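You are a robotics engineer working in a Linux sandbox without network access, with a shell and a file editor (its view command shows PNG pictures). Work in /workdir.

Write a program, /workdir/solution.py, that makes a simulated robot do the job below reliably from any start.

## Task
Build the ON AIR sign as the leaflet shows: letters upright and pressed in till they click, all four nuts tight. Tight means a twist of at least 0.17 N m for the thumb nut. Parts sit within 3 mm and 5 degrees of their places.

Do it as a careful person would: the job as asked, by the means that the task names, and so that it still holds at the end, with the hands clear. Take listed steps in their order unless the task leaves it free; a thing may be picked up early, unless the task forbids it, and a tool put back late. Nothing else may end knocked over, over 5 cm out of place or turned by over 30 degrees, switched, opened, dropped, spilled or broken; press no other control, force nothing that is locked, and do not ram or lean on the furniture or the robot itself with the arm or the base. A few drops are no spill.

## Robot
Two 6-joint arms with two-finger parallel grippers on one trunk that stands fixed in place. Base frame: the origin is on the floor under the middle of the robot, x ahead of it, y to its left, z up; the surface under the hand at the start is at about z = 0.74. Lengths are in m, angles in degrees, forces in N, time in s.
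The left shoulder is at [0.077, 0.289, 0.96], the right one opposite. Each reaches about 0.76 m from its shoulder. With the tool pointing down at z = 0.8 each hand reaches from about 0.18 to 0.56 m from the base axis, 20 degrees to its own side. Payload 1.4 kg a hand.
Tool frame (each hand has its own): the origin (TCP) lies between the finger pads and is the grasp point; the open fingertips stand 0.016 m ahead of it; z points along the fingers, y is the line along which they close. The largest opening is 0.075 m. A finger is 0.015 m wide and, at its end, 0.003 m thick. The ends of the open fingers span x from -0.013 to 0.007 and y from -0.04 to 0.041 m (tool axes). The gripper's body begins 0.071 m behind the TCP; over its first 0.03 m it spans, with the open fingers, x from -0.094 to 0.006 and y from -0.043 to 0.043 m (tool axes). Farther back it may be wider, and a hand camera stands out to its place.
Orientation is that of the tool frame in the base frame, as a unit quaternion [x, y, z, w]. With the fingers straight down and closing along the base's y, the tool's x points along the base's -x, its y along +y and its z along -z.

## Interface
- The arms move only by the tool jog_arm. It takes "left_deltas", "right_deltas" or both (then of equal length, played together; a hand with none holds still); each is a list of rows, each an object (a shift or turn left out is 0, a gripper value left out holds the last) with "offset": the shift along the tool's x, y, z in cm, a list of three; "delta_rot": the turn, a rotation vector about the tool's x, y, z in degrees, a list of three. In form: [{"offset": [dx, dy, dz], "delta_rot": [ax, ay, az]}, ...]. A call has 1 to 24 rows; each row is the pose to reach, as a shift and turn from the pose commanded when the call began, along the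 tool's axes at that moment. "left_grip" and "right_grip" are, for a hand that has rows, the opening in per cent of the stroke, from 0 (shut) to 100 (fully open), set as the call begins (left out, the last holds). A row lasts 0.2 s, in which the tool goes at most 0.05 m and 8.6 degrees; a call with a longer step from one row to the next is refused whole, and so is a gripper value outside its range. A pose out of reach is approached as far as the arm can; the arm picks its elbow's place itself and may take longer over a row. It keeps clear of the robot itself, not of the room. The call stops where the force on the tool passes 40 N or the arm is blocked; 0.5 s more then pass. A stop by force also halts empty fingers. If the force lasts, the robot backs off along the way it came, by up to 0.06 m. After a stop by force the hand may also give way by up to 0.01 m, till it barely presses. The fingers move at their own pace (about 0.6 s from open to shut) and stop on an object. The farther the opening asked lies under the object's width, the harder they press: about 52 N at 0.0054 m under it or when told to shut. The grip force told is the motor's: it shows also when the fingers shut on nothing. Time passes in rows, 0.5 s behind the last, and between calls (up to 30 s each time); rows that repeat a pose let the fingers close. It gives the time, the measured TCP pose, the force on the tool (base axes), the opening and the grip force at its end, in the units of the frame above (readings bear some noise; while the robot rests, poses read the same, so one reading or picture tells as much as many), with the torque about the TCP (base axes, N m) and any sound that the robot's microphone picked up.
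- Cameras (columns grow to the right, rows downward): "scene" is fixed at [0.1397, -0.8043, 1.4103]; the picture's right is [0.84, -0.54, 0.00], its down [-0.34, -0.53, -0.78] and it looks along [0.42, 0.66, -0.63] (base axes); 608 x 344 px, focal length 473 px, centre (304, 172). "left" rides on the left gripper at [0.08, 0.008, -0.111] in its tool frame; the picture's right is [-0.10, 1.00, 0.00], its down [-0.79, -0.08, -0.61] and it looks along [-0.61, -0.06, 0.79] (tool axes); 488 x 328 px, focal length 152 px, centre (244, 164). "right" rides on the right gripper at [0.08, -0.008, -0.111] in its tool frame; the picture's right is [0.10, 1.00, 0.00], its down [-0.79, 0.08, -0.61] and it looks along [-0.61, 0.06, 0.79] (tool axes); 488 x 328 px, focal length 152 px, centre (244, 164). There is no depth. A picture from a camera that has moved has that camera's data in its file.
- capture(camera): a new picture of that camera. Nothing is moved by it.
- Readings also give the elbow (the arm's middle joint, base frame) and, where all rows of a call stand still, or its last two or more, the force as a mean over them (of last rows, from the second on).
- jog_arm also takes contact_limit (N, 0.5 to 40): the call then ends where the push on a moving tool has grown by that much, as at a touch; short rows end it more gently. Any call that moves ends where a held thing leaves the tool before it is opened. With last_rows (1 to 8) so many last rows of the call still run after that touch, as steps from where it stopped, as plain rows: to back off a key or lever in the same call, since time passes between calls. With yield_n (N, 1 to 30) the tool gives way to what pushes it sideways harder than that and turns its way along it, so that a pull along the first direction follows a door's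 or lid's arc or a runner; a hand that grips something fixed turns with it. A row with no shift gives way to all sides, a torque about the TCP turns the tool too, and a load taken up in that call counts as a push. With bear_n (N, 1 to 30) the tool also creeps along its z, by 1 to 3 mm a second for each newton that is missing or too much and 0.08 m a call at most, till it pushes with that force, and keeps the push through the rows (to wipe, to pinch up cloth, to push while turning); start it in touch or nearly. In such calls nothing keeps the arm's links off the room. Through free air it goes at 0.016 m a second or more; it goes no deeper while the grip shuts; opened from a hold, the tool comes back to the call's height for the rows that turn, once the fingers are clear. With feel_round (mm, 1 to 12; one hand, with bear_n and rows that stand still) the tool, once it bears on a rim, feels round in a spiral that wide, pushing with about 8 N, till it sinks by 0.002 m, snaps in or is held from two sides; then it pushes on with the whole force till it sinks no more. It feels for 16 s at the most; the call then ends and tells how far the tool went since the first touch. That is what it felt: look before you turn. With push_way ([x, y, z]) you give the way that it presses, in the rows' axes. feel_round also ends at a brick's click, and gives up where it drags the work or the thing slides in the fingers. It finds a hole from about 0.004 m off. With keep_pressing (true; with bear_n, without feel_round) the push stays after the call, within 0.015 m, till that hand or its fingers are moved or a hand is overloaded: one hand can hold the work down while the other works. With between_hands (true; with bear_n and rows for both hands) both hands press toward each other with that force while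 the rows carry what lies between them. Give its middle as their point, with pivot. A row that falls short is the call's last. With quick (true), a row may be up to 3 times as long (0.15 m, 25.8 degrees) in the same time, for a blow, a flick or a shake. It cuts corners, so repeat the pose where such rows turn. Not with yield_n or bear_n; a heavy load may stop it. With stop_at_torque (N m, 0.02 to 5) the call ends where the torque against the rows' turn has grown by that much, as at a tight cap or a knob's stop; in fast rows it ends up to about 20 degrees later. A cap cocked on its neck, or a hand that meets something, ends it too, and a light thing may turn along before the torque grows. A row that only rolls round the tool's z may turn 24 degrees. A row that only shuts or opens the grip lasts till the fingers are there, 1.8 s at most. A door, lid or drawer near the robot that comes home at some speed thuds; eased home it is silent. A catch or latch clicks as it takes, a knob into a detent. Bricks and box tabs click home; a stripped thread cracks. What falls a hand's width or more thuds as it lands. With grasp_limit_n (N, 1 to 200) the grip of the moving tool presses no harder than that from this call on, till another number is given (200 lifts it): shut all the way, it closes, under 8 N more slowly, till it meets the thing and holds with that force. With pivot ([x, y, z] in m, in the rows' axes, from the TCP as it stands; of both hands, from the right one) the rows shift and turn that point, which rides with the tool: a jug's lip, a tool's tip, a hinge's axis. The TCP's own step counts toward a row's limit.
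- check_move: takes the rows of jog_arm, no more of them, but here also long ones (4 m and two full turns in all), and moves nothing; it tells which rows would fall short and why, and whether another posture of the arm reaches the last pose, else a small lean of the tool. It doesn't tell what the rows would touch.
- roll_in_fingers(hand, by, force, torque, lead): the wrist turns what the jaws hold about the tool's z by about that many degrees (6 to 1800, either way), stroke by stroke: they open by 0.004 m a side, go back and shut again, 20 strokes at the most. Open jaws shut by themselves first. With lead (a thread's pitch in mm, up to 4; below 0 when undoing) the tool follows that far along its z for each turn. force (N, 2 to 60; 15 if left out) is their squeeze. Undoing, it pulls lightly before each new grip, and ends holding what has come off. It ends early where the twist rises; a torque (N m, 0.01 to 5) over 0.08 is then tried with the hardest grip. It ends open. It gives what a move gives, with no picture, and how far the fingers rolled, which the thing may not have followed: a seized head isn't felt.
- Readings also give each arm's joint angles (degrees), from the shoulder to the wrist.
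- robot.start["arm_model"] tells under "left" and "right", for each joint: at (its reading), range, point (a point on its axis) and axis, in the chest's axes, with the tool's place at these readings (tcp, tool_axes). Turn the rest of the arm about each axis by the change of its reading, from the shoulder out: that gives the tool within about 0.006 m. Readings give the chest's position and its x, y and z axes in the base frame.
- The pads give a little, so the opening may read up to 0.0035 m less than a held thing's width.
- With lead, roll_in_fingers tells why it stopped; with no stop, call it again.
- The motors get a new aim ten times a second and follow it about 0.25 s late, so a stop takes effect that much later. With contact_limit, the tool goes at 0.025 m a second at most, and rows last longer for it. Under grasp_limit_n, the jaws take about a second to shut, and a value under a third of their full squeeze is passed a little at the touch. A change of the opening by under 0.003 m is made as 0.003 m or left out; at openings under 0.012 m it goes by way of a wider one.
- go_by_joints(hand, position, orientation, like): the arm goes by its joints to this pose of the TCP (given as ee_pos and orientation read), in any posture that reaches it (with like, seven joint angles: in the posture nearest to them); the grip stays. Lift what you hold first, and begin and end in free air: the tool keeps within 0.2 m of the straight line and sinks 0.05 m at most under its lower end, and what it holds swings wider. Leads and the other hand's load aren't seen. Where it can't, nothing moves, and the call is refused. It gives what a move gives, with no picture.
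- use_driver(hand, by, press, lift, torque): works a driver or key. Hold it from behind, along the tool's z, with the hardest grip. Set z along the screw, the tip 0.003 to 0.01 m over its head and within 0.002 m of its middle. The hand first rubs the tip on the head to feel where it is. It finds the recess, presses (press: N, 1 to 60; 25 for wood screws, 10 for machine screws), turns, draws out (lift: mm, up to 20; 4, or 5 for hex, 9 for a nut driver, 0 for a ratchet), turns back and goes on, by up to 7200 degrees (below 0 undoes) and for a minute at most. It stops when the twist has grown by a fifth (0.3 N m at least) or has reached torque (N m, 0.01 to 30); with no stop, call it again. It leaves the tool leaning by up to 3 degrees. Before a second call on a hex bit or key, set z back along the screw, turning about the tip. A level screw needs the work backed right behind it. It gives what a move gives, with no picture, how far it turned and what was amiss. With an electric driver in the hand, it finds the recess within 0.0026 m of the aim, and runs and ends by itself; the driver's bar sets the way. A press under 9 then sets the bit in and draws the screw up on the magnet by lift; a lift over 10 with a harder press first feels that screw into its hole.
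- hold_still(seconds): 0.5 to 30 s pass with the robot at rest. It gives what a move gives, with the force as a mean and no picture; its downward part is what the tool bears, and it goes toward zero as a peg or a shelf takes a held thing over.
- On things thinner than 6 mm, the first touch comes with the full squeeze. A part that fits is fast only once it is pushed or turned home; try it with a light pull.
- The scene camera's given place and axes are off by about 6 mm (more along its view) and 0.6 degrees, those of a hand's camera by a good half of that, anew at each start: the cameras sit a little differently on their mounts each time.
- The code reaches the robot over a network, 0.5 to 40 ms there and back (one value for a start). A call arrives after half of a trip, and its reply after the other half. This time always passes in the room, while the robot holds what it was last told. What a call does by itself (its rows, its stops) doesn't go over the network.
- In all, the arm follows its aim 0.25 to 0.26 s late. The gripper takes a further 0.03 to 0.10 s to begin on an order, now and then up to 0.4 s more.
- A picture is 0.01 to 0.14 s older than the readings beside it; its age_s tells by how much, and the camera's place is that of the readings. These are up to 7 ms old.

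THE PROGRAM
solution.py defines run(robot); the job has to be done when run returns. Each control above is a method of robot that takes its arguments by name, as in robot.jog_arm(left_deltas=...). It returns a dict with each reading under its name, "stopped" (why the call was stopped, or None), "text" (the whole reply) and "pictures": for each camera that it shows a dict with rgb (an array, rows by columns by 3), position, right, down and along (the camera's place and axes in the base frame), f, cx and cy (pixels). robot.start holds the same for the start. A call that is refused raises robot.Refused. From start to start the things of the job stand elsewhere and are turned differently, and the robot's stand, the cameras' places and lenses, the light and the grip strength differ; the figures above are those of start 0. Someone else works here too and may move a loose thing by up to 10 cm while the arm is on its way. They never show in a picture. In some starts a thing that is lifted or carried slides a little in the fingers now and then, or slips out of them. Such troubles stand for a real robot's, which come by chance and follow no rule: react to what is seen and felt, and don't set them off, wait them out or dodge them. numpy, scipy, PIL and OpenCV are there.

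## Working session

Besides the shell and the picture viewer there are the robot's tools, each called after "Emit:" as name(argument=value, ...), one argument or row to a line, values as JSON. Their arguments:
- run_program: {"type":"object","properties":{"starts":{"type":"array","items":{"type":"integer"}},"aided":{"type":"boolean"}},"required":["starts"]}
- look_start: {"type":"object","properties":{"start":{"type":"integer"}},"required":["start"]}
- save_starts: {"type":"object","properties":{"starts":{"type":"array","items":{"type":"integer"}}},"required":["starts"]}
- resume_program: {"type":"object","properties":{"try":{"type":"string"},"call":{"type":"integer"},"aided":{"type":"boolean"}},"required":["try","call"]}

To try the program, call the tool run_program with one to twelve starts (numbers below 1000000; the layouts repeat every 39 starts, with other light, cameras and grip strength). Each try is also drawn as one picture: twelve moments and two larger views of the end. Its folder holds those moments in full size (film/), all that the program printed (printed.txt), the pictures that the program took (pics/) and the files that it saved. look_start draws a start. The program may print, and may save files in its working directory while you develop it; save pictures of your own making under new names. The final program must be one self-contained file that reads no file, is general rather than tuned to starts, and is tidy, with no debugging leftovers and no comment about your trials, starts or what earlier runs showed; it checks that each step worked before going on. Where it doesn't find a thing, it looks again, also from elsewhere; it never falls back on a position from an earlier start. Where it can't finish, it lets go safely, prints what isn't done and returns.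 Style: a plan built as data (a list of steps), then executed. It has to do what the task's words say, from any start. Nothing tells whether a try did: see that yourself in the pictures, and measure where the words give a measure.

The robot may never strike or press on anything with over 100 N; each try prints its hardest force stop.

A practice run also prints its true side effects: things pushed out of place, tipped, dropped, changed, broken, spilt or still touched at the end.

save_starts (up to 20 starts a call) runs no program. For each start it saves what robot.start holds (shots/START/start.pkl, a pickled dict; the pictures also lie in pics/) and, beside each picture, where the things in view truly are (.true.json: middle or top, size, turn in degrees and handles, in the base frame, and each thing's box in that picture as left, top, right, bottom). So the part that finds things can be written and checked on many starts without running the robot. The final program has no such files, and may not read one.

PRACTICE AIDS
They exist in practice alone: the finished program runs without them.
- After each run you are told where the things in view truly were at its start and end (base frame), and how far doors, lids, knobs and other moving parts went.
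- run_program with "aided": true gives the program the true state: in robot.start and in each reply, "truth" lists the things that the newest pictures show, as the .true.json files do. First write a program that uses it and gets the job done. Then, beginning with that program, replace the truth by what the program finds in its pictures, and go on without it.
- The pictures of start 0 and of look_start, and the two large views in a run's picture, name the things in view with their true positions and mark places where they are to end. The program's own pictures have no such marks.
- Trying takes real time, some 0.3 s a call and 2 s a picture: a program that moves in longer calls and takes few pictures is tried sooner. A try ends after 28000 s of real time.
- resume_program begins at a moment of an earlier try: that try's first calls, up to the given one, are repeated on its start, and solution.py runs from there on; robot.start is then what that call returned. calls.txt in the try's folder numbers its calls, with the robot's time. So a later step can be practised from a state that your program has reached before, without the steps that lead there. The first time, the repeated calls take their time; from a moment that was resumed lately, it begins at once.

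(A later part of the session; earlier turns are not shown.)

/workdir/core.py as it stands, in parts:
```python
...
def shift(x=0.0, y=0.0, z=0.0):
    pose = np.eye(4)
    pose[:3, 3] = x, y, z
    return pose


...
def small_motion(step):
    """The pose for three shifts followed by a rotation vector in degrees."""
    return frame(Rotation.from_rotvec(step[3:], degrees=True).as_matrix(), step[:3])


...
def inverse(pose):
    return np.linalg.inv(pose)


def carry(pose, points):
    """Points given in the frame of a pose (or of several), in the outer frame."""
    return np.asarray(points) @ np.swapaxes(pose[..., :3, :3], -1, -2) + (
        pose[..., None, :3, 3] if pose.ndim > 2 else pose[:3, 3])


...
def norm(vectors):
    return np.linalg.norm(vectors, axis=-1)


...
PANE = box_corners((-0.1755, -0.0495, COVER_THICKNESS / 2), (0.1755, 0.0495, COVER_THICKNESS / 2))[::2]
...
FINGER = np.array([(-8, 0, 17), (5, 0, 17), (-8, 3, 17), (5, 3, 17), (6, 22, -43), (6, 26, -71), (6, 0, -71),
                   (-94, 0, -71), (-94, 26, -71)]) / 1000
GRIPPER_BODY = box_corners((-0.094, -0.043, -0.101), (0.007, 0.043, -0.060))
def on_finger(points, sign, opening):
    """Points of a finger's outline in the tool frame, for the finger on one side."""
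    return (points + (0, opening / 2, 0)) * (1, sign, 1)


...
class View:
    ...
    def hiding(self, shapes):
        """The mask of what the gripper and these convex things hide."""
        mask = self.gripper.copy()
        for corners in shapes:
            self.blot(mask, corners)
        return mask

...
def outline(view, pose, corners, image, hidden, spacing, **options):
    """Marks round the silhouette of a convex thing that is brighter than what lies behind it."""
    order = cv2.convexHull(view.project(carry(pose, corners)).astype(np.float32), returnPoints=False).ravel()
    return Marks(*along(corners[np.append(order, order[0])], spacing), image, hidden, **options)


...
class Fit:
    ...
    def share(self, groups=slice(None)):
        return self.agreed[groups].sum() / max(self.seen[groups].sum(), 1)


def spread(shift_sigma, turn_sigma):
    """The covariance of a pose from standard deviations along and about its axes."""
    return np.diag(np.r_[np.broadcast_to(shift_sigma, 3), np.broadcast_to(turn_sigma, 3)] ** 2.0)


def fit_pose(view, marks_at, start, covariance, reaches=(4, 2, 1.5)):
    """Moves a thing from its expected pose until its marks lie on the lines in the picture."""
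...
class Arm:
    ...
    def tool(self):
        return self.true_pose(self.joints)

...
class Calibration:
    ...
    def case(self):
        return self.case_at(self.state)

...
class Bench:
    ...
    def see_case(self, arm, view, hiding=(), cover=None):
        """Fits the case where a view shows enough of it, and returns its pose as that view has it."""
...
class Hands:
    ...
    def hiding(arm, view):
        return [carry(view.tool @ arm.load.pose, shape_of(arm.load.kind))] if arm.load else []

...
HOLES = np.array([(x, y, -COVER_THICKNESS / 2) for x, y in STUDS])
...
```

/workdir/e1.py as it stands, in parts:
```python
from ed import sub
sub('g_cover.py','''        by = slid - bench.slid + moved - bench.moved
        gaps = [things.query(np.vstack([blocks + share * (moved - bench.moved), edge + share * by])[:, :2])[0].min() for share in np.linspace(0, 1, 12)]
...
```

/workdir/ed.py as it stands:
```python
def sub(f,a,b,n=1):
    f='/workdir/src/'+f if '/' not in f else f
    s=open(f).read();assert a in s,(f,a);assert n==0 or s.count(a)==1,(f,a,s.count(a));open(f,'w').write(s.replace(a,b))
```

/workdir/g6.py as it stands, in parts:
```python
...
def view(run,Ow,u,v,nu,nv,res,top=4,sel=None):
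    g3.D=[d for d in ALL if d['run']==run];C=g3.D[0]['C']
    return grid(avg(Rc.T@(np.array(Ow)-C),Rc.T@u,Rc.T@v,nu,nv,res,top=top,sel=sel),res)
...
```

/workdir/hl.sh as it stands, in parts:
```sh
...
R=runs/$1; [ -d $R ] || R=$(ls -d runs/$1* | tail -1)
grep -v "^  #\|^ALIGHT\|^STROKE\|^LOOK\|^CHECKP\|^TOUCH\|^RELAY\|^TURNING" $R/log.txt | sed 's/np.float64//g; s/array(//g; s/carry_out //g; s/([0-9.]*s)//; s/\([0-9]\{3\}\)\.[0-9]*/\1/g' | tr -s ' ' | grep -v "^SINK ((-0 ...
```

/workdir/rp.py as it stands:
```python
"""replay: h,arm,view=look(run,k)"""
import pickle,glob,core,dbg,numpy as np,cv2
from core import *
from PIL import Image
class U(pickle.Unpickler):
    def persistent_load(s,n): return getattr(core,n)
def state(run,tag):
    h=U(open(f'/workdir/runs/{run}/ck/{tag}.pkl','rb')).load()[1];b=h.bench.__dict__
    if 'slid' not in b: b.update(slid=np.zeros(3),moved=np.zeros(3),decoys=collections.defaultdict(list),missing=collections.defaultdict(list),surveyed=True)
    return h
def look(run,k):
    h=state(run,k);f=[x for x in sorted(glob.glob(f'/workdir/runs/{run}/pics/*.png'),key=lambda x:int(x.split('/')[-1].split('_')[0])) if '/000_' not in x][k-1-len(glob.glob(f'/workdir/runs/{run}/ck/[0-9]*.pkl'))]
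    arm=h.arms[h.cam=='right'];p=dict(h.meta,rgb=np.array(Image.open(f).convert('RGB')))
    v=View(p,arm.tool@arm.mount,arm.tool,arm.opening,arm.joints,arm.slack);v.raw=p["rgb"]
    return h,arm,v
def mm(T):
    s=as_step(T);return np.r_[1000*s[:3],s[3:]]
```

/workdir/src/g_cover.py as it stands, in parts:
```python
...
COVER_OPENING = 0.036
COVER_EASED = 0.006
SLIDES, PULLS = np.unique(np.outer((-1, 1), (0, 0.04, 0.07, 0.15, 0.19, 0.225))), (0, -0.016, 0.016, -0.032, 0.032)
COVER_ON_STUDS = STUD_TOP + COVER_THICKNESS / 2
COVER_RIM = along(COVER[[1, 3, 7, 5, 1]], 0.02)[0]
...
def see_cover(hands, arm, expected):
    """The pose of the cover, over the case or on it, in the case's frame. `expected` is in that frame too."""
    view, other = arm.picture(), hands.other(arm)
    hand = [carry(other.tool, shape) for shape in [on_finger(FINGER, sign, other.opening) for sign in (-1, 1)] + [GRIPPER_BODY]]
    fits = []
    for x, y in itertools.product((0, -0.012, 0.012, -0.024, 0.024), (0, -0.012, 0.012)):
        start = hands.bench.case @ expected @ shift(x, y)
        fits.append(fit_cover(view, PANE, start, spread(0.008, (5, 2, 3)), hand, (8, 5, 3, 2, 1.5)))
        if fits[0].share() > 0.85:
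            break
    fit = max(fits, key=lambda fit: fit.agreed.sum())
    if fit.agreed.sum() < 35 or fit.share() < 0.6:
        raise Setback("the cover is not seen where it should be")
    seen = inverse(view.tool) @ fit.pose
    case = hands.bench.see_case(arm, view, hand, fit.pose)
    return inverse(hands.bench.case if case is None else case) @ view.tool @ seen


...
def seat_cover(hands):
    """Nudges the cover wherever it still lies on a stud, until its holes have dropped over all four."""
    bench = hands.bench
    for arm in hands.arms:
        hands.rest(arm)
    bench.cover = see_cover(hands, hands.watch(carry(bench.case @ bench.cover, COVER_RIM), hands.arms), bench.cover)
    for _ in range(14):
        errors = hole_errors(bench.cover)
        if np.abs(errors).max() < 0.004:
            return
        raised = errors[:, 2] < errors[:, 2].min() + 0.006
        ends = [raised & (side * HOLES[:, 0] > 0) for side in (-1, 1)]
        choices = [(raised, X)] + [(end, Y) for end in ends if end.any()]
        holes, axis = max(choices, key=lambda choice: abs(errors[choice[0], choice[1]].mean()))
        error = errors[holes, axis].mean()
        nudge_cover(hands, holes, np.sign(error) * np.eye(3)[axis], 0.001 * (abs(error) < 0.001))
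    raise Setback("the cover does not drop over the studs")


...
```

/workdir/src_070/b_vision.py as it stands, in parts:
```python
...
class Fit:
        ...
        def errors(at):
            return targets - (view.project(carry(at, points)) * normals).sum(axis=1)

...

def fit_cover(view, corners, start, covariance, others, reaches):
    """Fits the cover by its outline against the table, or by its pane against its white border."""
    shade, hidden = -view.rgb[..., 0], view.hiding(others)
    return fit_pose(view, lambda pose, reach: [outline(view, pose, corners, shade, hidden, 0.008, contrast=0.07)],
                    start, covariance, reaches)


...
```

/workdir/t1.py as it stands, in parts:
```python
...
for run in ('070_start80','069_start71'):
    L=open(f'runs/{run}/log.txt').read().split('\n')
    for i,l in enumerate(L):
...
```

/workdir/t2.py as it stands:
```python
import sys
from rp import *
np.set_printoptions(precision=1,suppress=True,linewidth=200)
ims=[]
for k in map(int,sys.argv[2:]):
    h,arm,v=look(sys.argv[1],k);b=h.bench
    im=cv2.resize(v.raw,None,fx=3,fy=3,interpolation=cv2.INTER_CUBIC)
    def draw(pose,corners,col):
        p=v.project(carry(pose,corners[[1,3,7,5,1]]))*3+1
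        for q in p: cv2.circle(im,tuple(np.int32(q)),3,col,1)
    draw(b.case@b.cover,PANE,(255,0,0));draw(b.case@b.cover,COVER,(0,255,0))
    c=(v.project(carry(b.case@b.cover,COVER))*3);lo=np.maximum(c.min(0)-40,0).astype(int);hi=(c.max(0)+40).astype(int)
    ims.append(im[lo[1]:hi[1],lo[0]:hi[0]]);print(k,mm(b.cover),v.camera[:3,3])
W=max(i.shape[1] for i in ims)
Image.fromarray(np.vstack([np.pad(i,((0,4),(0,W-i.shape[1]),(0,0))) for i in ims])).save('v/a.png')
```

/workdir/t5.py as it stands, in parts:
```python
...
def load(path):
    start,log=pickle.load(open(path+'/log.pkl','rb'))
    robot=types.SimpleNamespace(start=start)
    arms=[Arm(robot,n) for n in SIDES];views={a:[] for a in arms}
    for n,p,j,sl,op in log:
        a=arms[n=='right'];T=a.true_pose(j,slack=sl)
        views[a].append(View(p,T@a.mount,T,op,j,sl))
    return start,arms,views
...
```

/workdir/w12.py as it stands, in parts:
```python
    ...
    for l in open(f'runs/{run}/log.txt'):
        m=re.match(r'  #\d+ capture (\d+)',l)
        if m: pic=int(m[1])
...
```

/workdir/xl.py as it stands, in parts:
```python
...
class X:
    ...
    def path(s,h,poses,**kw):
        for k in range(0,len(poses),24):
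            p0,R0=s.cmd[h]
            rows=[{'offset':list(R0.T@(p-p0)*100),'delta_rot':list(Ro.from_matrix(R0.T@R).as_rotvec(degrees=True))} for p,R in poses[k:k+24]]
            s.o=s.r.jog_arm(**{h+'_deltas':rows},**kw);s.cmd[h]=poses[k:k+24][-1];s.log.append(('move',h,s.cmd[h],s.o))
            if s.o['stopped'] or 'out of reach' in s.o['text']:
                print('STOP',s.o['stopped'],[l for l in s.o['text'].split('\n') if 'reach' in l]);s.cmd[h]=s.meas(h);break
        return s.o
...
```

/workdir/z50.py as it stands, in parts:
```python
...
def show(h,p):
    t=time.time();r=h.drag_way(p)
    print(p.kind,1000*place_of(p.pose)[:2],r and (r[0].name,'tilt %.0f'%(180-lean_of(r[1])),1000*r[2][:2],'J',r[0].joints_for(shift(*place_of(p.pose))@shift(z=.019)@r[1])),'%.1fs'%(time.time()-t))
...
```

View /workdir/v/a.png

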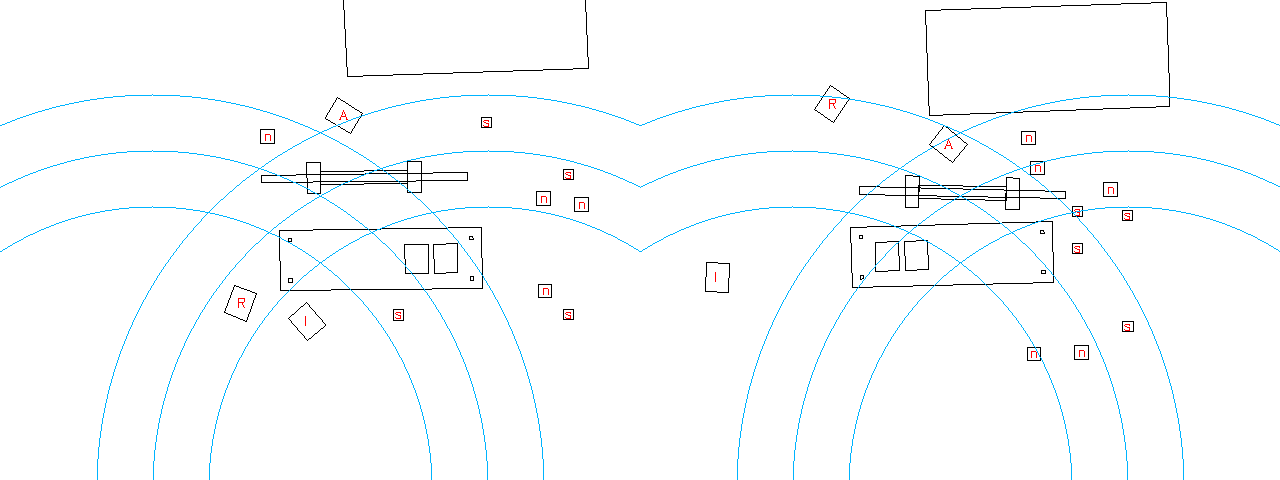

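```bash
cd /workdir && sed -i 's/corners\[\[1,3,7,5,1\]\]/corners/' t2.py && python3 t2.py 070_start78 115 122 160
```

```text
115 [-0.7  2.4 52.5 -1.8 -3.4  0.5] [ 0.4 -0.1  1. ]
122 [ 6.1  2.5 41.   1.8  0.2 -0.1] [ 0.4 -0.   0.9]
160 [-8.1  1.9 37.2  2.5 -0.2 -0.3] [ 0.4 -0.1  1. ]
```

View /workdir/v/a.png

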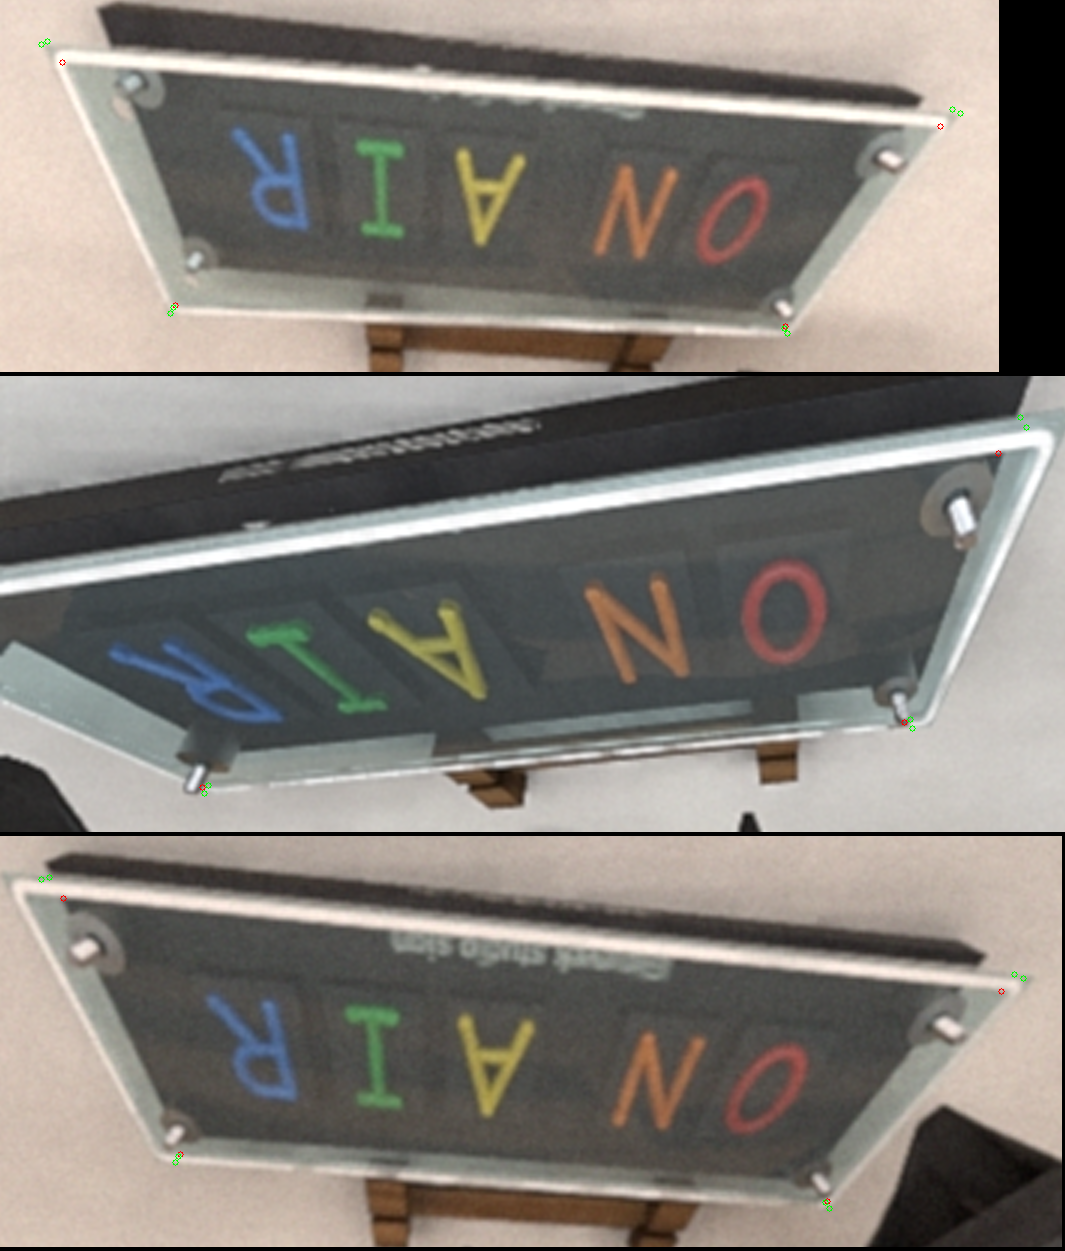

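```bash
cd /workdir && sed -n 1,104p src/b_vision.py; sed -n 133,177p src/b_vision.py
```

```text
# ---------------------------------------------------------------------------------------------
# Pictures, and fitting the outline of a known thing to them
# ---------------------------------------------------------------------------------------------

class View:
    """A hand camera's picture, white-balanced on the table, and the pose it was taken from."""

    def __init__(self, picture, camera, tool, opening, joints=None, slack=0.0):
        self.camera, self.tool, self.opening, self.joints, self.slack = camera, tool, opening, joints, slack
        self.focus = picture["f"]
        self.centre = np.array([picture["cx"], picture["cy"]]) - 0.5
        raw = np.asarray(picture["rgb"], np.float32)
        self.height, self.width = raw.shape[:2]
        self.gripper = np.zeros(raw.shape[:2], np.uint8)
        for shape in [on_finger(FINGER, sign, opening) for sign in (-1, 1)] + [GRIPPER_BODY]:
            self.blot(self.gripper, carry(tool, shape))
        self.rgb = raw / self.table_colour(raw)
        self.grey = self.rgb.mean(axis=2)

    def table_colour(self, raw):
        grid = np.mgrid[0.2:0.72:0.01, -0.6:0.6:0.01, TABLE:TABLE + 0.001].reshape(3, -1).T
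        pixels = self.project(grid)
        pixels = pixels[self.sees(pixels, self.gripper)]
        colours = self.sample(raw, pixels) if len(pixels) > 30 else raw[::4, ::4].reshape(-1, 3)
        low, high = np.percentile(colours.min(axis=1), (60, 90))
        bright = (colours.min(axis=1) >= low) & (colours.min(axis=1) <= high)
        return np.maximum(np.median(colours[bright], axis=0), 40).astype(np.float32)

    def project(self, points):
        local = (np.asarray(points) - place_of(self.camera)) @ self.camera[:3, :3]
        depth = local[..., 2:]
        pixels = np.clip(local[..., :2] / np.maximum(depth, 1e-4) * self.focus, -1e4, 1e4) + self.centre
        return np.where(depth > 0.01, pixels, -1e4)

    def on_plane(self, pixel, z):
        ray = self.camera[:3, :3] @ np.append((pixel - self.centre) / self.focus, 1)
        return place_of(self.camera) + ray * (z - self.camera[2, 3]) / ray[2]

    def window(self, points):
        """The pixels of a box round some points, and their lines of sight."""
        outer = self.project(points).clip(-50, (self.width + 50, self.height + 50))
        pixels = np.stack(np.meshgrid(*(np.arange(int(a) - 1, int(b) + 3) for a, b in zip(outer.min(axis=0), outer.max(axis=0)))), axis=-1)
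        rays = np.dstack([(pixels - self.centre) / self.focus, np.ones(pixels.shape[:2])]) @ self.camera[:3, :3].T
        return pixels, rays / norm(rays)[..., None]

    def sees(self, pixels, hidden, border=2):
        column, row = np.moveaxis(np.rint(pixels).astype(int), -1, 0)
        inside = (column >= border) & (column < self.width - border) & (row >= border) & (row < self.height - border)
        return inside & (hidden[row.clip(0, self.height - 1), column.clip(0, self.width - 1)] == 0)

    def sharpness(self, point):
        """Pixels per millimetre on a level surface at a point, in the worse direction."""
        pixels = self.project(point + np.array([(0, 0, 0), (1e-3, 0, 0), (0, 1e-3, 0)]))
        return np.linalg.svd(pixels[1:] - pixels[0], compute_uv=False)[1]

    def blot(self, mask, corners, border=2):
        """Marks a convex thing in a mask."""
        pixels = self.project(corners)
        if pixels.min() > -5e3:
            hull = cv2.convexHull(np.rint(pixels).astype(np.int32))
            cv2.fillConvexPoly(mask, hull, 1)
            cv2.polylines(mask, [hull], True, 1, 2 * border + 1)

    def hiding(self, shapes):
        """The mask of what the gripper and these convex things hide."""
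        mask = self.gripper.copy()
        for corners in shapes:
            self.blot(mask, corners)
        return mask

    @staticmethod
    def sample(image, pixels):
        flat = pixels.reshape(-1, 2).astype(np.float32)
        rows = np.resize(flat, (len(flat) // 1024 + 1, 1024, 2))
        values = cv2.remap(image, rows, None, cv2.INTER_CUBIC, borderMode=cv2.BORDER_REPLICATE)
        return values.reshape((-1,) + image.shape[2:])[:len(flat)].reshape(pixels.shape[:-1] + image.shape[2:])

    def colour(self, rgb):
        """How strongly each pixel shows a colour; greys give zero."""
        direction = np.array(rgb, np.float32) - np.mean(rgb, dtype=np.float32)
        return self.rgb @ (direction / (direction @ direction))

    def tint(self):
        """The pale blue-green cast that the cover gives to what lies behind it."""
        red, green, blue = np.moveaxis(self.rgb, -1, 0)
        return (green - red) / (green + red + 0.2) * 10 * (np.abs(blue - green) < 0.1)


@dataclass
class Marks:
    """Points on lines of a thing, in its own frame. A line of no width is an edge that is bright on
    the right of its direction; one with a width is a bright stripe, flat or round like a tube."""
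    points: np.ndarray
    directions: np.ndarray
    image: np.ndarray
    hidden: np.ndarray
    width: float = 0.0
    contrast: float = 0.15
    noise: float = 0.5
    round: bool = False


    half = np.abs(((view.project(points + sideways) - pixels) * normals).sum(axis=1))
    keep = np.ones(len(points), bool)
    for sign in (-1, 0, 1):
        keep &= view.sees(pixels + sign * normals * (half + 1)[:, None], marks.hidden)
    pixels, tangents, normals, half = pixels[keep], tangents[keep], normals[keep], half[keep]
    steps = np.arange(-2 * reach - 1, 2 * reach + 2) / 2

    def slope(offset):
        distances = (steps + offset[:, None])[..., None, None] * normals[:, None, None]
        strip = pixels[:, None, None] + distances + np.array([-0.7, 0, 0.7])[:, None] * tangents[:, None, None]
        return sum(weight * view.sample(marks.image, strip + gap * normals[:, None, None]).mean(axis=2)
                   for gap, weight in ((-1.3, -0.5), (-0.6, -0.5), (0.6, 0.5), (1.3, 0.5)))

    if not keep.any():
        return marks.points[keep], normals, np.zeros(0), np.zeros(0, bool)
    half = np.maximum(half, 0.9) if marks.width else half
    response = (slope(-half) - slope(half)) / 2 if marks.width else slope(half)
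    best = (response * np.exp(-0.5 * (steps / (1.2 * reach)) ** 2))[:, 1:-1].argmax(axis=1) + 1
    rows = np.arange(len(best))
    for _ in range(2):
        best = (best + np.argmax([response[rows, best + k] for k in (-1, 0, 1)], axis=0) - 1).clip(1, len(steps) - 2)
    before, peak, after = (response[rows, best + k] for k in (-1, 0, 1))
    offset = steps[best] + 0.25 * (after - before) / np.maximum(2 * peak - before - after, 1e-6)
    found = (peak > marks.contrast) & (peak >= before) & (peak >= after)
    return marks.points[keep], normals, (pixels * normals).sum(axis=1) + np.where(found, offset, 0), found


@dataclass
class Fit:
    """A fitted pose, what the picture tells of it (in its own axes), and per group of marks how many
    were in view and how many of those agree."""
    pose: np.ndarray
    information: np.ndarray
    seen: np.ndarray
    agreed: np.ndarray

    def share(self, groups=slice(None)):
        return self.agreed[groups].sum() / max(self.seen[groups].sum(), 1)


def spread(shift_sigma, turn_sigma):
    """The covariance of a pose from standard deviations along and about its axes."""
    return np.diag(np.r_[np.broadcast_to(shift_sigma, 3), np.broadcast_to(turn_sigma, 3)] ** 2.0)
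```

```bash
cd /workdir && cat > t3.py <<'EOF'
import sys,os,re
from rp import *
np.set_printoptions(precision=1,suppress=True,linewidth=200)
def fc(view,start,cov,others,floor,upto):
    hidden=view.hiding(others);red=view.rgb[...,0]
    return fit_pose(view,lambda pose,reach:[outline(view,pose,PANE,-np.maximum(red,floor*(reach>upto)),hidden,0.008,contrast=0.07)],start,cov,(8,5,3,2,1.5))
def see(h,arm,view,expected,floor,upto):
    other=h.other(arm)
    hand=[carry(other.tool,s) for s in [on_finger(FINGER,sign,other.opening) for sign in (-1,1)]+[GRIPPER_BODY]]
    fits=[]
    for x,y in itertools.product((0,-0.012,0.012,-0.024,0.024),(0,-0.012,0.012)):
        fits.append(fc(view,h.bench.case@expected@shift(x,y),spread(0.008,(5,2,3)),hand,floor,upto))
        if fits[0].share()>0.85: break
    f=max(fits,key=lambda f:f.agreed.sum())
    return f
cases=[]
for run in sorted(os.listdir('runs')):
    if run[:3] in('070','069') and os.path.exists(f'runs/{run}/log.txt'):
        k=None;ks=[]
        for l in open(f'runs/{run}/log.txt'):
            m=re.search(r'capture (\d+)',l)
            if m: k=int(m[1])
            if l.startswith('COVER '): ks.append(k)
        if '78' in run: ks=ks[:12]+ks[12::12]
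        cases+=[(run,k) for k in ks[::2]]
print(len(cases))
rng=np.random.default_rng(0);stat={}
for run,k in cases:
    h,arm,v=look(run,k);o=h.other(arm)
    e=inverse(h.bench.case)@o.tool@o.load.pose if o.load else h.bench.cover
    ref=see(h,arm,v,e,0.72,0)
    pert=[shift()]+[small_motion(rng.normal(size=6)*(0.005,0.004,0.005,3,1,1)) for _ in range(3)]
    row=[]
    for opt in ((0,0),(0.72,2),(0.8,2),(0.72,0)):
        for i,p in enumerate(pert):
            f=see(h,arm,v,e@p,*opt)
            d=np.abs(carry(f.pose,HOLES)-carry(ref.pose,HOLES)).max()
            stat.setdefault(opt,[]).append((d,f.share(),f.agreed.sum()))
            if d>0.003: row.append((opt,i,round(1000*d),round(f.share(),2)))
    if row: print(run,k,'ref %.2f %d'%(ref.share(),ref.agreed.sum()),mm(inverse(h.bench.case)@ref.pose),str(row).replace('np.float64','')[:150])
for o,s in stat.items():
    s=np.array(s);print(o,'bad',(s[:,0]>0.003).mean().round(3),'med d %.2f'%(1000*np.median(s[:,0])),'share',np.percentile(s[:,1],(2,10,50)).round(2).tolist())
EOF
python3 t3.py 2>&1 | tail -32
```

```text
59
069_start40 91 ref 1.00 49 [  1.5   1.2  89.6   0.8 -34.5 176.5] [((0, 0), 0, 5, (0.88)), ((0, 0), 1, 18, (0.9)), ((0, 0), 2, 37, (0.82)), ((0.72, 2), 0, 5, (0.88)), ((0.72, 2), 2, 44, (0.81)), ((0.8, 2), 0, 5, (0.8
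069_start40 95 ref 0.87 84 [-2.7  1.8 61.5 10.2 -2.4  1.2] [((0, 0), 3, 3, (0.92)), ((0.72, 2), 2, 3, (0.92)), ((0.72, 2), 3, 3, (0.91)), ((0.8, 2), 2, 3, (0.92)), ((0.8, 2), 3, 3, (0.92))]
069_start67 136 ref 0.96 100 [  7.5  -0.1  87.8 -25.    2.4   0.2] [((0.8, 2), 0, 3, (0.89)), ((0.8, 2), 2, 3, (0.89))]
069_start75 158 ref 0.94 72 [  1.6  -6.4 109.  -31.8   0.6   0.7] [((0, 0), 1, 4, (0.91)), ((0, 0), 2, 14, (0.39)), ((0, 0), 3, 21, (0.61)), ((0.72, 2), 3, 21, (0.61)), ((0.8, 2), 3, 25, (0.6)), ((0.72, 0), 3, 21, (0
070_start78 115 ref 1.00 112 [ 0.3  2.5 52.6 -0.6 -3.   0.6] [((0, 0), 1, 14, (0.86)), ((0, 0), 2, 14, (0.86))]
070_start78 117 ref 0.94 102 [-0.   3.1 52.8  0.1 -2.9  0.8] [((0, 0), 0, 7, (0.94)), ((0, 0), 1, 8, (0.94)), ((0, 0), 2, 7, (0.94)), ((0, 0), 3, 7, (0.94)), ((0.72, 2), 1, 8, (0.94)), ((0.8, 2), 1, 8, (0.94))]
070_start78 119 ref 0.98 110 [-0.5 -0.4 44.5 -0.  -0.1 -0.1] [((0, 0), 0, 8, (0.94)), ((0, 0), 1, 8, (0.94))]
070_start78 143 ref 0.98 93 [-0.4 -0.8 45.1  0.   0.2 -0.1] [((0, 0), 0, 7, (0.94)), ((0, 0), 1, 11, (0.9)), ((0, 0), 2, 7, (0.94)), ((0, 0), 3, 7, (0.94)), ((0.72, 2), 1, 13, (0.9)), ((0.72, 2), 3, 13, (0.9)),
070_start78 179 ref 0.98 110 [-0.4 -0.4 44.7 -0.1 -0.  -0.2] [((0, 0), 0, 10, (0.85)), ((0, 0), 1, 10, (0.85)), ((0, 0), 2, 10, (0.85))]
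070_start78 215 ref 0.96 92 [-0.1 -1.  45.   0.1  0.2 -0.1] [((0, 0), 0, 6, (0.94)), ((0, 0), 1, 24, (0.83)), ((0, 0), 2, 6, (0.94)), ((0, 0), 3, 6, (0.94)), ((0.72, 2), 1, 12, (0.88)), ((0.72, 2), 2, 14, (0.9)
070_start78 251 ref 0.96 107 [-0.5 -0.7 44.5 -0.2  0.1 -0.2] [((0, 0), 0, 9, (0.83))]
070_start78 287 ref 0.94 104 [-0.4 -1.2 44.2 -0.1 -0.  -0.2] [((0, 0), 0, 9, (0.85)), ((0, 0), 1, 10, (0.84)), ((0, 0), 2, 9, (0.85)), ((0, 0), 3, 10, (0.85))]
070_start78 323 ref 0.95 106 [-0.5 -0.5 44.6  0.1  0.1 -0.2] [((0, 0), 0, 9, (0.83)), ((0, 0), 1, 9, (0.83)), ((0, 0), 2, 9, (0.83)), ((0, 0), 3, 9, (0.83))]
070_start80 86 ref 0.98 87 [  5.4   6.2  91.  -34.   -0.2   0.6] [((0, 0), 3, 10, (0.88))]
070_start80 88 ref 1.00 112 [  1.4  10.1  59.2 -11.7  -2.1   3.4] [((0, 0), 2, 35, (0.79))]
070_start80 92 ref 0.98 107 [  0.6   9.7  58.8 -11.8  -2.2   3. ] [((0, 0), 2, 11, (0.9))]
070_start80 96 ref 1.00 112 [-1.  -1.4 44.4 -0.3 -0.  -0.1] [((0, 0), 1, 12, (0.89)), ((0, 0), 2, 12, (0.88)), ((0, 0), 3, 12, (0.88))]
070_start81 76 ref 0.99 111 [-1.4 -1.3 44.8 -0.1 -0.1  0.1] [((0, 0), 1, 7, (0.96))]
070_start82 96 ref 0.93 98 [ -8.4   1.3  87.4 -29.7   1.   -0.3] [((0.8, 2), 0, 3, (0.92)), ((0.8, 2), 1, 4, (0.92)), ((0.8, 2), 2, 3, (0.92)), ((0.8, 2), 3, 3, (0.92))]
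070_start82 98 ref 1.00 112 [-1.1  4.8 53.1 -0.5 -2.6  1.9] [((0, 0), 1, 7, (0.92))]
070_start82 100 ref 1.00 109 [-0.4  5.1 53.  -0.3 -2.6  1.8] [((0, 0), 1, 7, (0.93))]
070_start82 104 ref 1.00 112 [-1.1 -1.2 44.5 -0.2  0.  -0.2] [((0, 0), 2, 8, (0.96))]
070_start83 94 ref 0.93 97 [  4.5   3.3  91.2 -33.8  -1.2   0.9] [((0, 0), 0, 4, (0.98)), ((0, 0), 1, 3, (0.98)), ((0, 0), 2, 3, (0.98)), ((0, 0), 3, 4, (0.98)), ((0.72, 2), 0, 4, (0.98)), ((0.72, 2), 1, 3, (0.98)),
070_start86 131 ref 0.98 101 [  2.3  -6.8  87.8 -25.9   1.4  -0.7] [((0, 0), 3, 6, (0.65))]
(0, 0) bad 0.212 med d 0.84 share [0.83, 0.87, 0.97]
(0.72, 2) bad 0.064 med d 0.77 share [0.84, 0.91, 0.98]
(0.8, 2) bad 0.089 med d 0.78 share [0.84, 0.91, 0.97]
(0.72, 0) bad 0.03 med d 0.05 share [0.8, 0.93, 0.99]
```

```bash
cd /workdir && cat > t4.py <<'EOF'
exec(open('t3.py').read().split('cases=[]')[0])
cases=[]
for run in sorted(os.listdir('runs')):
    if run[:3] in('070','069') and os.path.exists(f'runs/{run}/log.txt'):
        k=None;ks=[]
        for l in open(f'runs/{run}/log.txt'):
            m=re.search(r'capture (\d+)',l)
            if m: k=int(m[1])
            if l.startswith('COVER '): ks.append(k)
        cases+=[(run,k) for k in ks[-2:]]
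R={}
for run,k in cases:
    h,arm,v=look(run,k);o=h.other(arm)
    if o.load: continue
    e=shift(z=0.0445)
    for fl in (0,0.6,0.66,0.72):
        f=see(h,arm,v,e,fl,0)
        seen=inverse(v.tool)@f.pose
        import copy
        b=copy.deepcopy(h.bench);case=b.see_case(copy.deepcopy(arm),v,[],f.pose) if 0 else None
        r=mm(inverse(h.bench.case)@f.pose)
        if abs(r[2]-44.5)<4 and abs(r[3])<3: R.setdefault(fl,[]).append(np.r_[r,100*f.share()])
for fl,r in R.items(): r=np.array(r);print(fl,len(r),np.median(r,0),r.std(0))
EOF
python3 t4.py 2>&1 | tail
```

```text
0 22 [-0.3 -0.6 44.3 -0.5 -0.  -0.1 96.4] [0.9 0.9 0.5 0.6 0.1 0.2 3.1]
0.6 22 [-0.5 -0.7 44.4 -0.3 -0.  -0.1 97.8] [0.9 1.  0.5 0.4 0.1 0.2 2.3]
0.66 22 [-0.6 -0.8 44.5 -0.3 -0.  -0.1 98.2] [0.9 1.  0.5 0.3 0.1 0.2 2.3]
0.72 22 [-0.5 -0.8 44.6 -0.1  0.  -0.1 99.1] [0.9 1.  0.5 0.2 0.1 0.2 2.9]
```

```bash
cd /workdir && cat > e2.py <<'EOF'
from ed import sub
sub('b_vision.py','''def fit_cover(view, corners, start, covariance, others, reaches):
    """Fits the cover by its outline against the table, or by its pane against its white border."""
    shade, hidden = -view.rgb[..., 0], view.hiding(others)
''','''def fit_cover(view, corners, start, covariance, others, reaches, darkest=0.0):
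    """Fits the cover by its outline against the table, or by its pane against its white border. Shades below
    `darkest` count as one, so that the edges of things behind the pane do not show."""
    shade, hidden = -view.rgb[..., 0].clip(darkest), view.hiding(others)
''')
sub('g_cover.py','hand, (8, 5, 3, 2, 1.5)))','hand, (8, 5, 3, 2, 1.5), PANE_SHADE))')
sub('g_cover.py','COVER_EASED = 0.006\n','COVER_EASED = 0.006\nPANE_SHADE = 0.72\n')
sub('g_cover.py','''        if np.abs(errors).max() < 0.004:
''','''        if errors[:, 2].min() > -0.004 and norm(errors[:, :2]).max() < 0.012:
''')
EOF
python3 e2.py; n=$(grep -n "=====STEP 14" runs/070_start78/log.txt | cut -d: -f1); tail -n +$n runs/070_start78/log.txt | sed 's/np.float64//g; s/array(//g' | tr -s ' ' | cut -c1-170 | head -42;  n=$(grep -n "=====STEP 14" /tmp/l.txt | cut -d: -f1); tail -n +$n /tmp/l.txt | cut -c1-150 | head -24
```

```text
=====STEP 14 tighten a nut on stud 4 cpu 218 real 4156 sim 3515.5
CHECKPOINT s14 2026
RELAY_WAY ('nut', [ 0.75, -0.19]), inf) (0.3s)
DRAG_WAY ('nut', [ 0.75, -0.19]), (3.2), 'right', 'tilt 49', [-21.21, 21.21])) (0.3s)
 #2027 3517.0 jog_ r n=1 {'grasp_limit_n': 200, 'right_grip': 0.0} [ 548.1 -264.6 837.4] F [2.5, -0.04, -0.25] w 0.0 T 0.03 
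 #2028 3520.3 jog_ r n=14 [ 740. -184.8 820.5] F [-0.4, -1.2, 2.1] w 0.0 T -0.02 
 #2029 capture 385
LOOK (0.3s)
 #2030 3521.8 jog_ r n=3 [ 736.5 -182. 792.1] F [1.5, -1.4, 0.6] w 0.0 T 0.0 
 #2031 3523.3 jog_ r n=5 [ 739.5 -180.2 784.8] F [-5.04, -0.68, 1.01] w 0.0 T -0.02 
 #2032 3524.4 jog_ r n=3 [ 734.7 -180.9 787.2] F [4.0, 0.7, -1.4] w 0.0 T -0.02 
 #2033 3526.3 jog_ r n=7 [ 738.6 -181. 784.9] F [-4.1, -0.84, 1.09] w 0.0 T 0.0 
ALIGHT (True, [0.85, 2.44])) (3.1s)
 #2034 3528.2 jog_ r n=7 [ 741. -181.6 778.4] F [-4.04, -0.95, 1.52] w 0.0 T 0.02 
 #2035 3530.2 jog_ r n=7 [ 744.3 -180.4 777. ] F [2.57, 0.33, 2.97] w 0.0 T -0.02 
SINK ((-0.005, -0.009, -0.013), (0.8), (2.97)) (2.7s)
TOUCH right None h 0.8 toolxy [-1.78 -4.02] yaw -0.1 rock -1.5 elbow 43 (5.8s)
 #2036 3531.8 jog_ r n=6 [ 731.9 -173.9 778.2] F [3.21, 0.08, -0.01] w 0.0 T 0.01 
 #2037 3533.4 jog_ r n=5 [ 714.9 -156.5 771.6] F [2.68, 0.09, -0.49] w 0.0 T 0.01 
 #2038 3535.1 jog_ r n=6 [ 711.4 -157.6 803. ] F [1.4, -0.7, -0.5] w 0.0 T 0.02 
 #2039 capture 386
LOOK (0.4s)
 #2040 3537.7 jog_ r n=8 [ 605.1 -123.3 868. ] F [-0.67, -0.21, -0.61] w 0.0 T 0.02 
 #2041 capture 387
LOOK case [-0.84 -0.04 -0.32 0.1 ] (0.4s)
SETBACK no nut is to be seen < carry_out carry_out fit_nut fetch sure_parts
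CHECKPOINT r2041 2041
 #2042 3541.8 jog_ r n=15 [ 281.8 -420.7 929.6] F [1.06, -0.43, 0.22] w 0.0 T 0.02 
 #2043 3543.5 jog_ l n=6 [268.2 447.6 928.2] F [1.34, 0.13, -0.12] w 0.0369 T -0.01 
 #2044 capture 388
LOOK (0.3s)
 #2045 3546.1 jog_ l n=10 [457.7 460.1 919.6] F [-2.83, -1.07, -1.02] w 0.0369 T 0.02 
 #2046 capture 389
LOOK (0.3s)
 #2047 3548.2 jog_ l n=8 [560.7 346.4 916.7] F [2.6, 0.41, 0.01] w 0.0369 T 0.0 
 #2048 capture 390
LOOK (0.3s)
 #2049 3550.6 jog_ l n=9 [479.5 124.3 934.7] F [-0.42, -0.41, -0.39] w 0.0369 T -0.02 
 #2050 capture 391
LOOK case [-0.04 0.68 -0.36 0.06] (0.4s)
 #2051 3554.7 jog_ l n=17 [364.6 114.1 917. ] F [1.24, -1.05, 0.38] w 0.0369 T 0.01 
 #2052 capture 392
=====STEP 14 tighten a nut on stud 4 cpu 218 real 4156 sim 3515
DRAG_WAY ('nut', [ 0.75, -0.19]), (3.2), 'right', 'tilt 49', [-21.21, 21.21])) 
SETBACK no nut is to be seen < fit_nut fetch sure_parts
SEE_STRAY_RING [('nut', [ 730, -176, 752]), 'lean 72', 2)] 
RECOVERED [('nut', [734, -183], 2)]
INSPECT ('nut', [ 736, -172, 752]), 'lean 91', []) 
MAKE_ROOM False slid [0. 0. 0.] moved [0. 0. 0.] stand [625 -72.89 740 0. 0. 91.59] TRUE cover case []
SETBACK the fallen nut cannot be taken < fetch salvage g salvage_way cheapest
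SEE_STRAY_RING [('nut', [ 734, -175, 752]), 'lean 89', 2)] 
RECOVERED [('nut', [738, -182], 2)]
INSPECT ('nut', [ 733, -175, 752]), 'lean 92', []) 
MAKE_ROOM False slid [0. 0. 0.] moved [0. 0. 0.] stand [625 -72.89 740 0. 0. 91.59] TRUE cover case []
SETBACK the fallen nut cannot be taken < fetch salvage g salvage_way cheapest
SEE_STRAY_RING [('nut', [791, 646, 748]), 'lean 177', 2)] 
RECOVERED [('nut', [791, 647], 2)]
SETBACK there is no place to look from < fit_nut fetch salvage watch
SEE_STRAY_RING [('nut', [644, 658, 752]), 'lean 91', 2)] 
RECOVERED [('nut', [643, 666], 2)]
INSPECT ('nut', [641, 658, 754]), 'lean 127', []) 
MAKE_ROOM False slid [0. 0. 0.] moved [0. 0. 0.] stand [625 -72.89 740 0. 0. 91.59] TRUE cover case []
SETBACK the fallen nut cannot be taken < fetch salvage g salvage_way cheapest
SEE_STRAY_RING [('nut', [671, 632, 752]), 'lean 90', 2)] 
RECOVERED [('nut', [664, 632], 2)]
INSPECT ('nut', [673, 637, 752]), 'lean 91', []) 
```

```bash
cd /workdir && sed -n '/^def forward/,$p' src/a_geometry.py | sed -n '/^def joint_room/,/^def camera_mount/p' | head -60; grep -n "JOINT_LOW\|JOINT_HIGH" src/a_geometry.py | head -3; sed -n 125,170p src/e_route.py; sed -n '/^class Ring/,/^COVER_THICK/p' src/a_geometry.py; sed -n 250,275p src/c_arm.py; grep -h "^DRAG_WAY" runs/070*/log.txt | sed 's/np.float64//g; s/array(//g' | cut -c1-120
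```

```text
def joint_room(joints):
    """Degrees left to the nearest joint limit; negative where a pose cannot be reached."""
    room = np.minimum(joints - JOINT_LOW, JOINT_HIGH - joints).min(axis=-1)
    return np.nan_to_num(room, nan=-99.0)


def strain(joints):
    """How awkward postures are; infinite where they cannot be taken."""
    room = joint_room(joints)
    cost = np.clip(10 - room, 0, 10) * 0.3 + np.clip(50 - joints[..., 2], 0, 50) ** 2 * 0.008 + np.abs(joints[..., 5]) / 200
    return np.where(room > 2, cost, np.inf)


def gravity_load(side, joints):
    """The torque of the arm's own weight on each joint, roughly."""
    tool, links = forward(side, joints)
    shoulder, elbow, pitch, yaw = np.moveaxis(links, -2, 0)
    middles = [(shoulder + elbow) / 2, (elbow + pitch) / 2, (pitch + yaw) / 2, yaw + 0.06 * tool[..., :3, 2]]
    weights = [11.8, 9.8, 3.9, 8.8]
    heading = turn(Z, -side * np.asarray(joints)[..., 0])
    outward, across = heading[..., :3, 0], heading[..., :3, 1]
    load = np.zeros(np.shape(joints))
    for joint, pivot in enumerate((shoulder, elbow, pitch)):
        lever = sum(w * (middle - pivot) for w, middle in zip(weights[joint:], middles[joint:]))
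        load[..., joint + 1] = (lever * outward).sum(-1)
    yaw_axis = np.cross(across, (pitch - yaw) / norm(WRIST))
    load[..., 4] = side * (np.cross(middles[3] - yaw, (0, 0, -weights[3])) * yaw_axis).sum(-1)
    return load


def camera_mount(side):
197:JOINT_LOW = np.array([-100.0, -88, 19, -88, 2, -118])
198:JOINT_HIGH = np.array([100.0, 118, 175, 88, 178, 118])
239:    room = np.minimum(joints - JOINT_LOW, JOINT_HIGH - joints).min(axis=-1)
        foot = shift(x, y, ring.lowest(pose) + LEAST_LIFT - hold.lift) @ turn(Z, yaw + np.degrees(np.arctan2(axis[Y], axis[X])))
        holds.append(Hold(inverse(pose) @ foot @ hold.pose, width, hold.pitch, LEAST_LIFT))
    return holds


def tumble_of(kind, poses):
    """How far parts are from upright; a sleeve may stand on either end."""
    lean = lean_of(poses)
    return np.minimum(lean, 180 - lean) if kind == "sleeve" else lean


def unrest(kind, poses):
    """The cost of letting parts go in these poses: high unless they come to stand upright, infinite where they would topple."""
    tumble = tumble_of(kind, poses)
    tilt = np.abs(wrapped(tumble, 90))
    return np.where(tilt < 16, (tumble - wrapped(tumble, 90)) / 5 + tilt / 4, np.inf)


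def presses():
    """Tool poses that put the lowest point of the shut fingertips at the origin."""
    heading, tilt, roll = np.array(list(itertools.product(range(-90, 91, 10), range(0, 66, 7), range(-135, 136, 15)))).T
    poses = (turn(Z, heading) @ turn(Y, -tilt) @ turn(Z, roll) @ DOWN)[(tilt > 0) | (heading == 0)]
    tips = carry(poses, FINGER_FACE[:5])
    weights = special.softmax(-tips[..., 2:] / 0.001, axis=1)
    poses[:, :3, 3] = -(tips * weights).sum(axis=1)
    return poses


PRESSES = presses()
PRESS_TILTS = 180 - lean_of(PRESSES)


def twins_of(kind):
    """The turns that leave a part looking the same."""
    return turn(Z, np.arange(0, 360, 15 if kind in RINGS else 180 if kind in SAME_UPSIDE_DOWN else 360))
class Ring:
    """A round part with a bore; below `waist` it narrows to the radius of its collar."""
    radius: float
    height: float
    bore: float
    waist: float = 0.0
    collar: float = 0.0

    @property
    def drums(self):
        """Its cylinders from the foot up, each as a radius and the heights of both ends."""
        return [(self.collar, 0, self.waist)] * (self.waist > 0) + [(self.radius, self.waist, self.height)]

    def lowest(self, pose):
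        """The height of its lowest point in a pose."""
        return min(carry(pose, circle(radius, z))[:, Z].min() for radius, *ends in self.drums for z in ends)


RINGS = {"sleeve": Ring(0.009, 0.020, 0.0035), "nut": Ring(0.0123, 0.015, 0.003, 0.004, 0.007)}

COVER_THICKNESS = 0.005

    def touch(self, tolerance, enough=-1.0):
        """Goes down until something bears the tool or a height is passed; returns the height reached."""
        if self.alight((tolerance, 0.004), 0.006) or not self.borne:
            if self.sink((-0.005, -0.009, -0.013), enough) >= enough and not self.borne:
                raise Setback("nothing was felt where something should be")
        return self.height


class Calibration:
    """A Kalman filter over both arms' faults and the case's x, y and yaw, fed with views of the case."""
    JITTER = spread(3e-4, 0.07)

    def __init__(self, arms):
        self.arms = arms
        self.state = np.r_[np.tile(FAULT_MEAN, len(arms)), np.zeros(3)]
        self.covariance = np.diag(np.r_[np.tile(FAULT_SIGMA, len(arms)), 1, 1, 100] ** 2)
        self.probes = np.r_[np.tile(FAULT_SIGMA, len(arms)), 1e-3, 1e-3, 0.1] * 0.01

    @staticmethod
    def case_at(state):
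        return shift(*state[-3:-1], TABLE) @ turn(Z, state[-1])

    @property
    def case(self):
        return self.case_at(self.state)
DRAG_WAY ('nut', [ 0.75, -0.19]), (3.2), 'right', 'tilt 49', [-21.21,  21.21])) (0.3s)
DRAG_WAY ('I', [0.61, 0.25]), (2.0), 'left', 'tilt 14', [-21.21,  21.21])) (1.0s)
DRAG_WAY ('sleeve', [ 0.56, -0.  ]), (3.5), 'right', 'tilt 56', [30.,  0.])) (0.4s)
DRAG_WAY ('sleeve', [ 0.56, -0.  ]), (3.5), 'right', 'tilt 56', [30.,  0.])) (0.4s)
DRAG_WAY ('sleeve', [ 0.56, -0.  ])) (0.6s)
DRAG_WAY ('sleeve', [ 0.56, -0.  ])) (0.6s)
DRAG_WAY ('sleeve', [ 0.56, -0.  ])) (0.4s)
DRAG_WAY ('sleeve', [ 0.56, -0.  ]), (22.4), 'left', 'tilt 28', [  0., 225.])) (0.7s)
DRAG_WAY ('sleeve', [ 0.56, -0.  ])) (0.4s)
DRAG_WAY ('sleeve', [ 0.56, -0.  ]), (42.4), 'left', 'tilt 28', [  0., 225.])) (0.7s)
DRAG_WAY ('sleeve', [ 0.56, -0.  ])) (0.4s)
DRAG_WAY ('sleeve', [ 0.56, -0.  ])) (0.4s)
DRAG_WAY ('sleeve', [ 0.56, -0.  ]), (5.9), 'right', 'tilt 56', [ 31.82, -31.82])) (0.6s)
DRAG_WAY ('A', [0.59, 0.13]), (2.1), 'left', 'tilt 14', [ 0., 30.])) (1.4s)
DRAG_WAY ('A', [0.8 , 0.13]), (28.3), 'left', 'tilt 56', [-63.14, 152.44])) (0.4s)
DRAG_WAY ('A', [0.8 , 0.13]), (28.3), 'left', 'tilt 56', [-63.14, 152.44])) (0.2s)
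DRAG_WAY ('A', [0.8 , 0.13]), (11.1), 'left', 'tilt 63', [-74.25,  74.25])) (0.6s)
DRAG_WAY ('A', [0.8 , 0.13]), (11.1), 'left', 'tilt 63', [-74.25,  74.25])) (0.6s)
DRAG_WAY ('A', [0.8 , 0.13]), (11.1), 'left', 'tilt 63', [-74.25,  74.25])) (0.6s)
DRAG_WAY ('A', [0.8 , 0.13]), (11.6), 'left', 'tilt 63', [-74.25,  74.25])) (0.6s)
DRAG_WAY ('A', [0.8 , 0.13]), (14.7), 'left', 'tilt 63', [-95.46,  95.46])) (0.4s)
DRAG_WAY ('A', [0.8 , 0.13]), (46.5), 'left', 'tilt 56', [-57.4 , 138.58])) (0.2s)
DRAG_WAY ('A', [0.8 , 0.13]), (44.2), 'left', 'tilt 56', [-28.7 ,  69.29])) (0.2s)
DRAG_WAY ('A', [0.8 , 0.13]), (44.2), 'left', 'tilt 56', [-28.7 ,  69.29])) (0.2s)
DRAG_WAY ('A', [0.8 , 0.13]), (44.2), 'left', 'tilt 56', [-28.7 ,  69.29])) (0.2s)
DRAG_WAY ('A', [0.8 , 0.13]), (44.2), 'left', 'tilt 56', [-28.7 ,  69.29])) (0.2s)
DRAG_WAY ('A', [0.8 , 0.13]), (12.9), 'left', 'tilt 63', [-63.14, 152.44])) (0.6s)
DRAG_WAY ('A', [0.79, 0.15]), (5.4), 'left', 'tilt 63', [-53.03,  53.03])) (0.9s)
```

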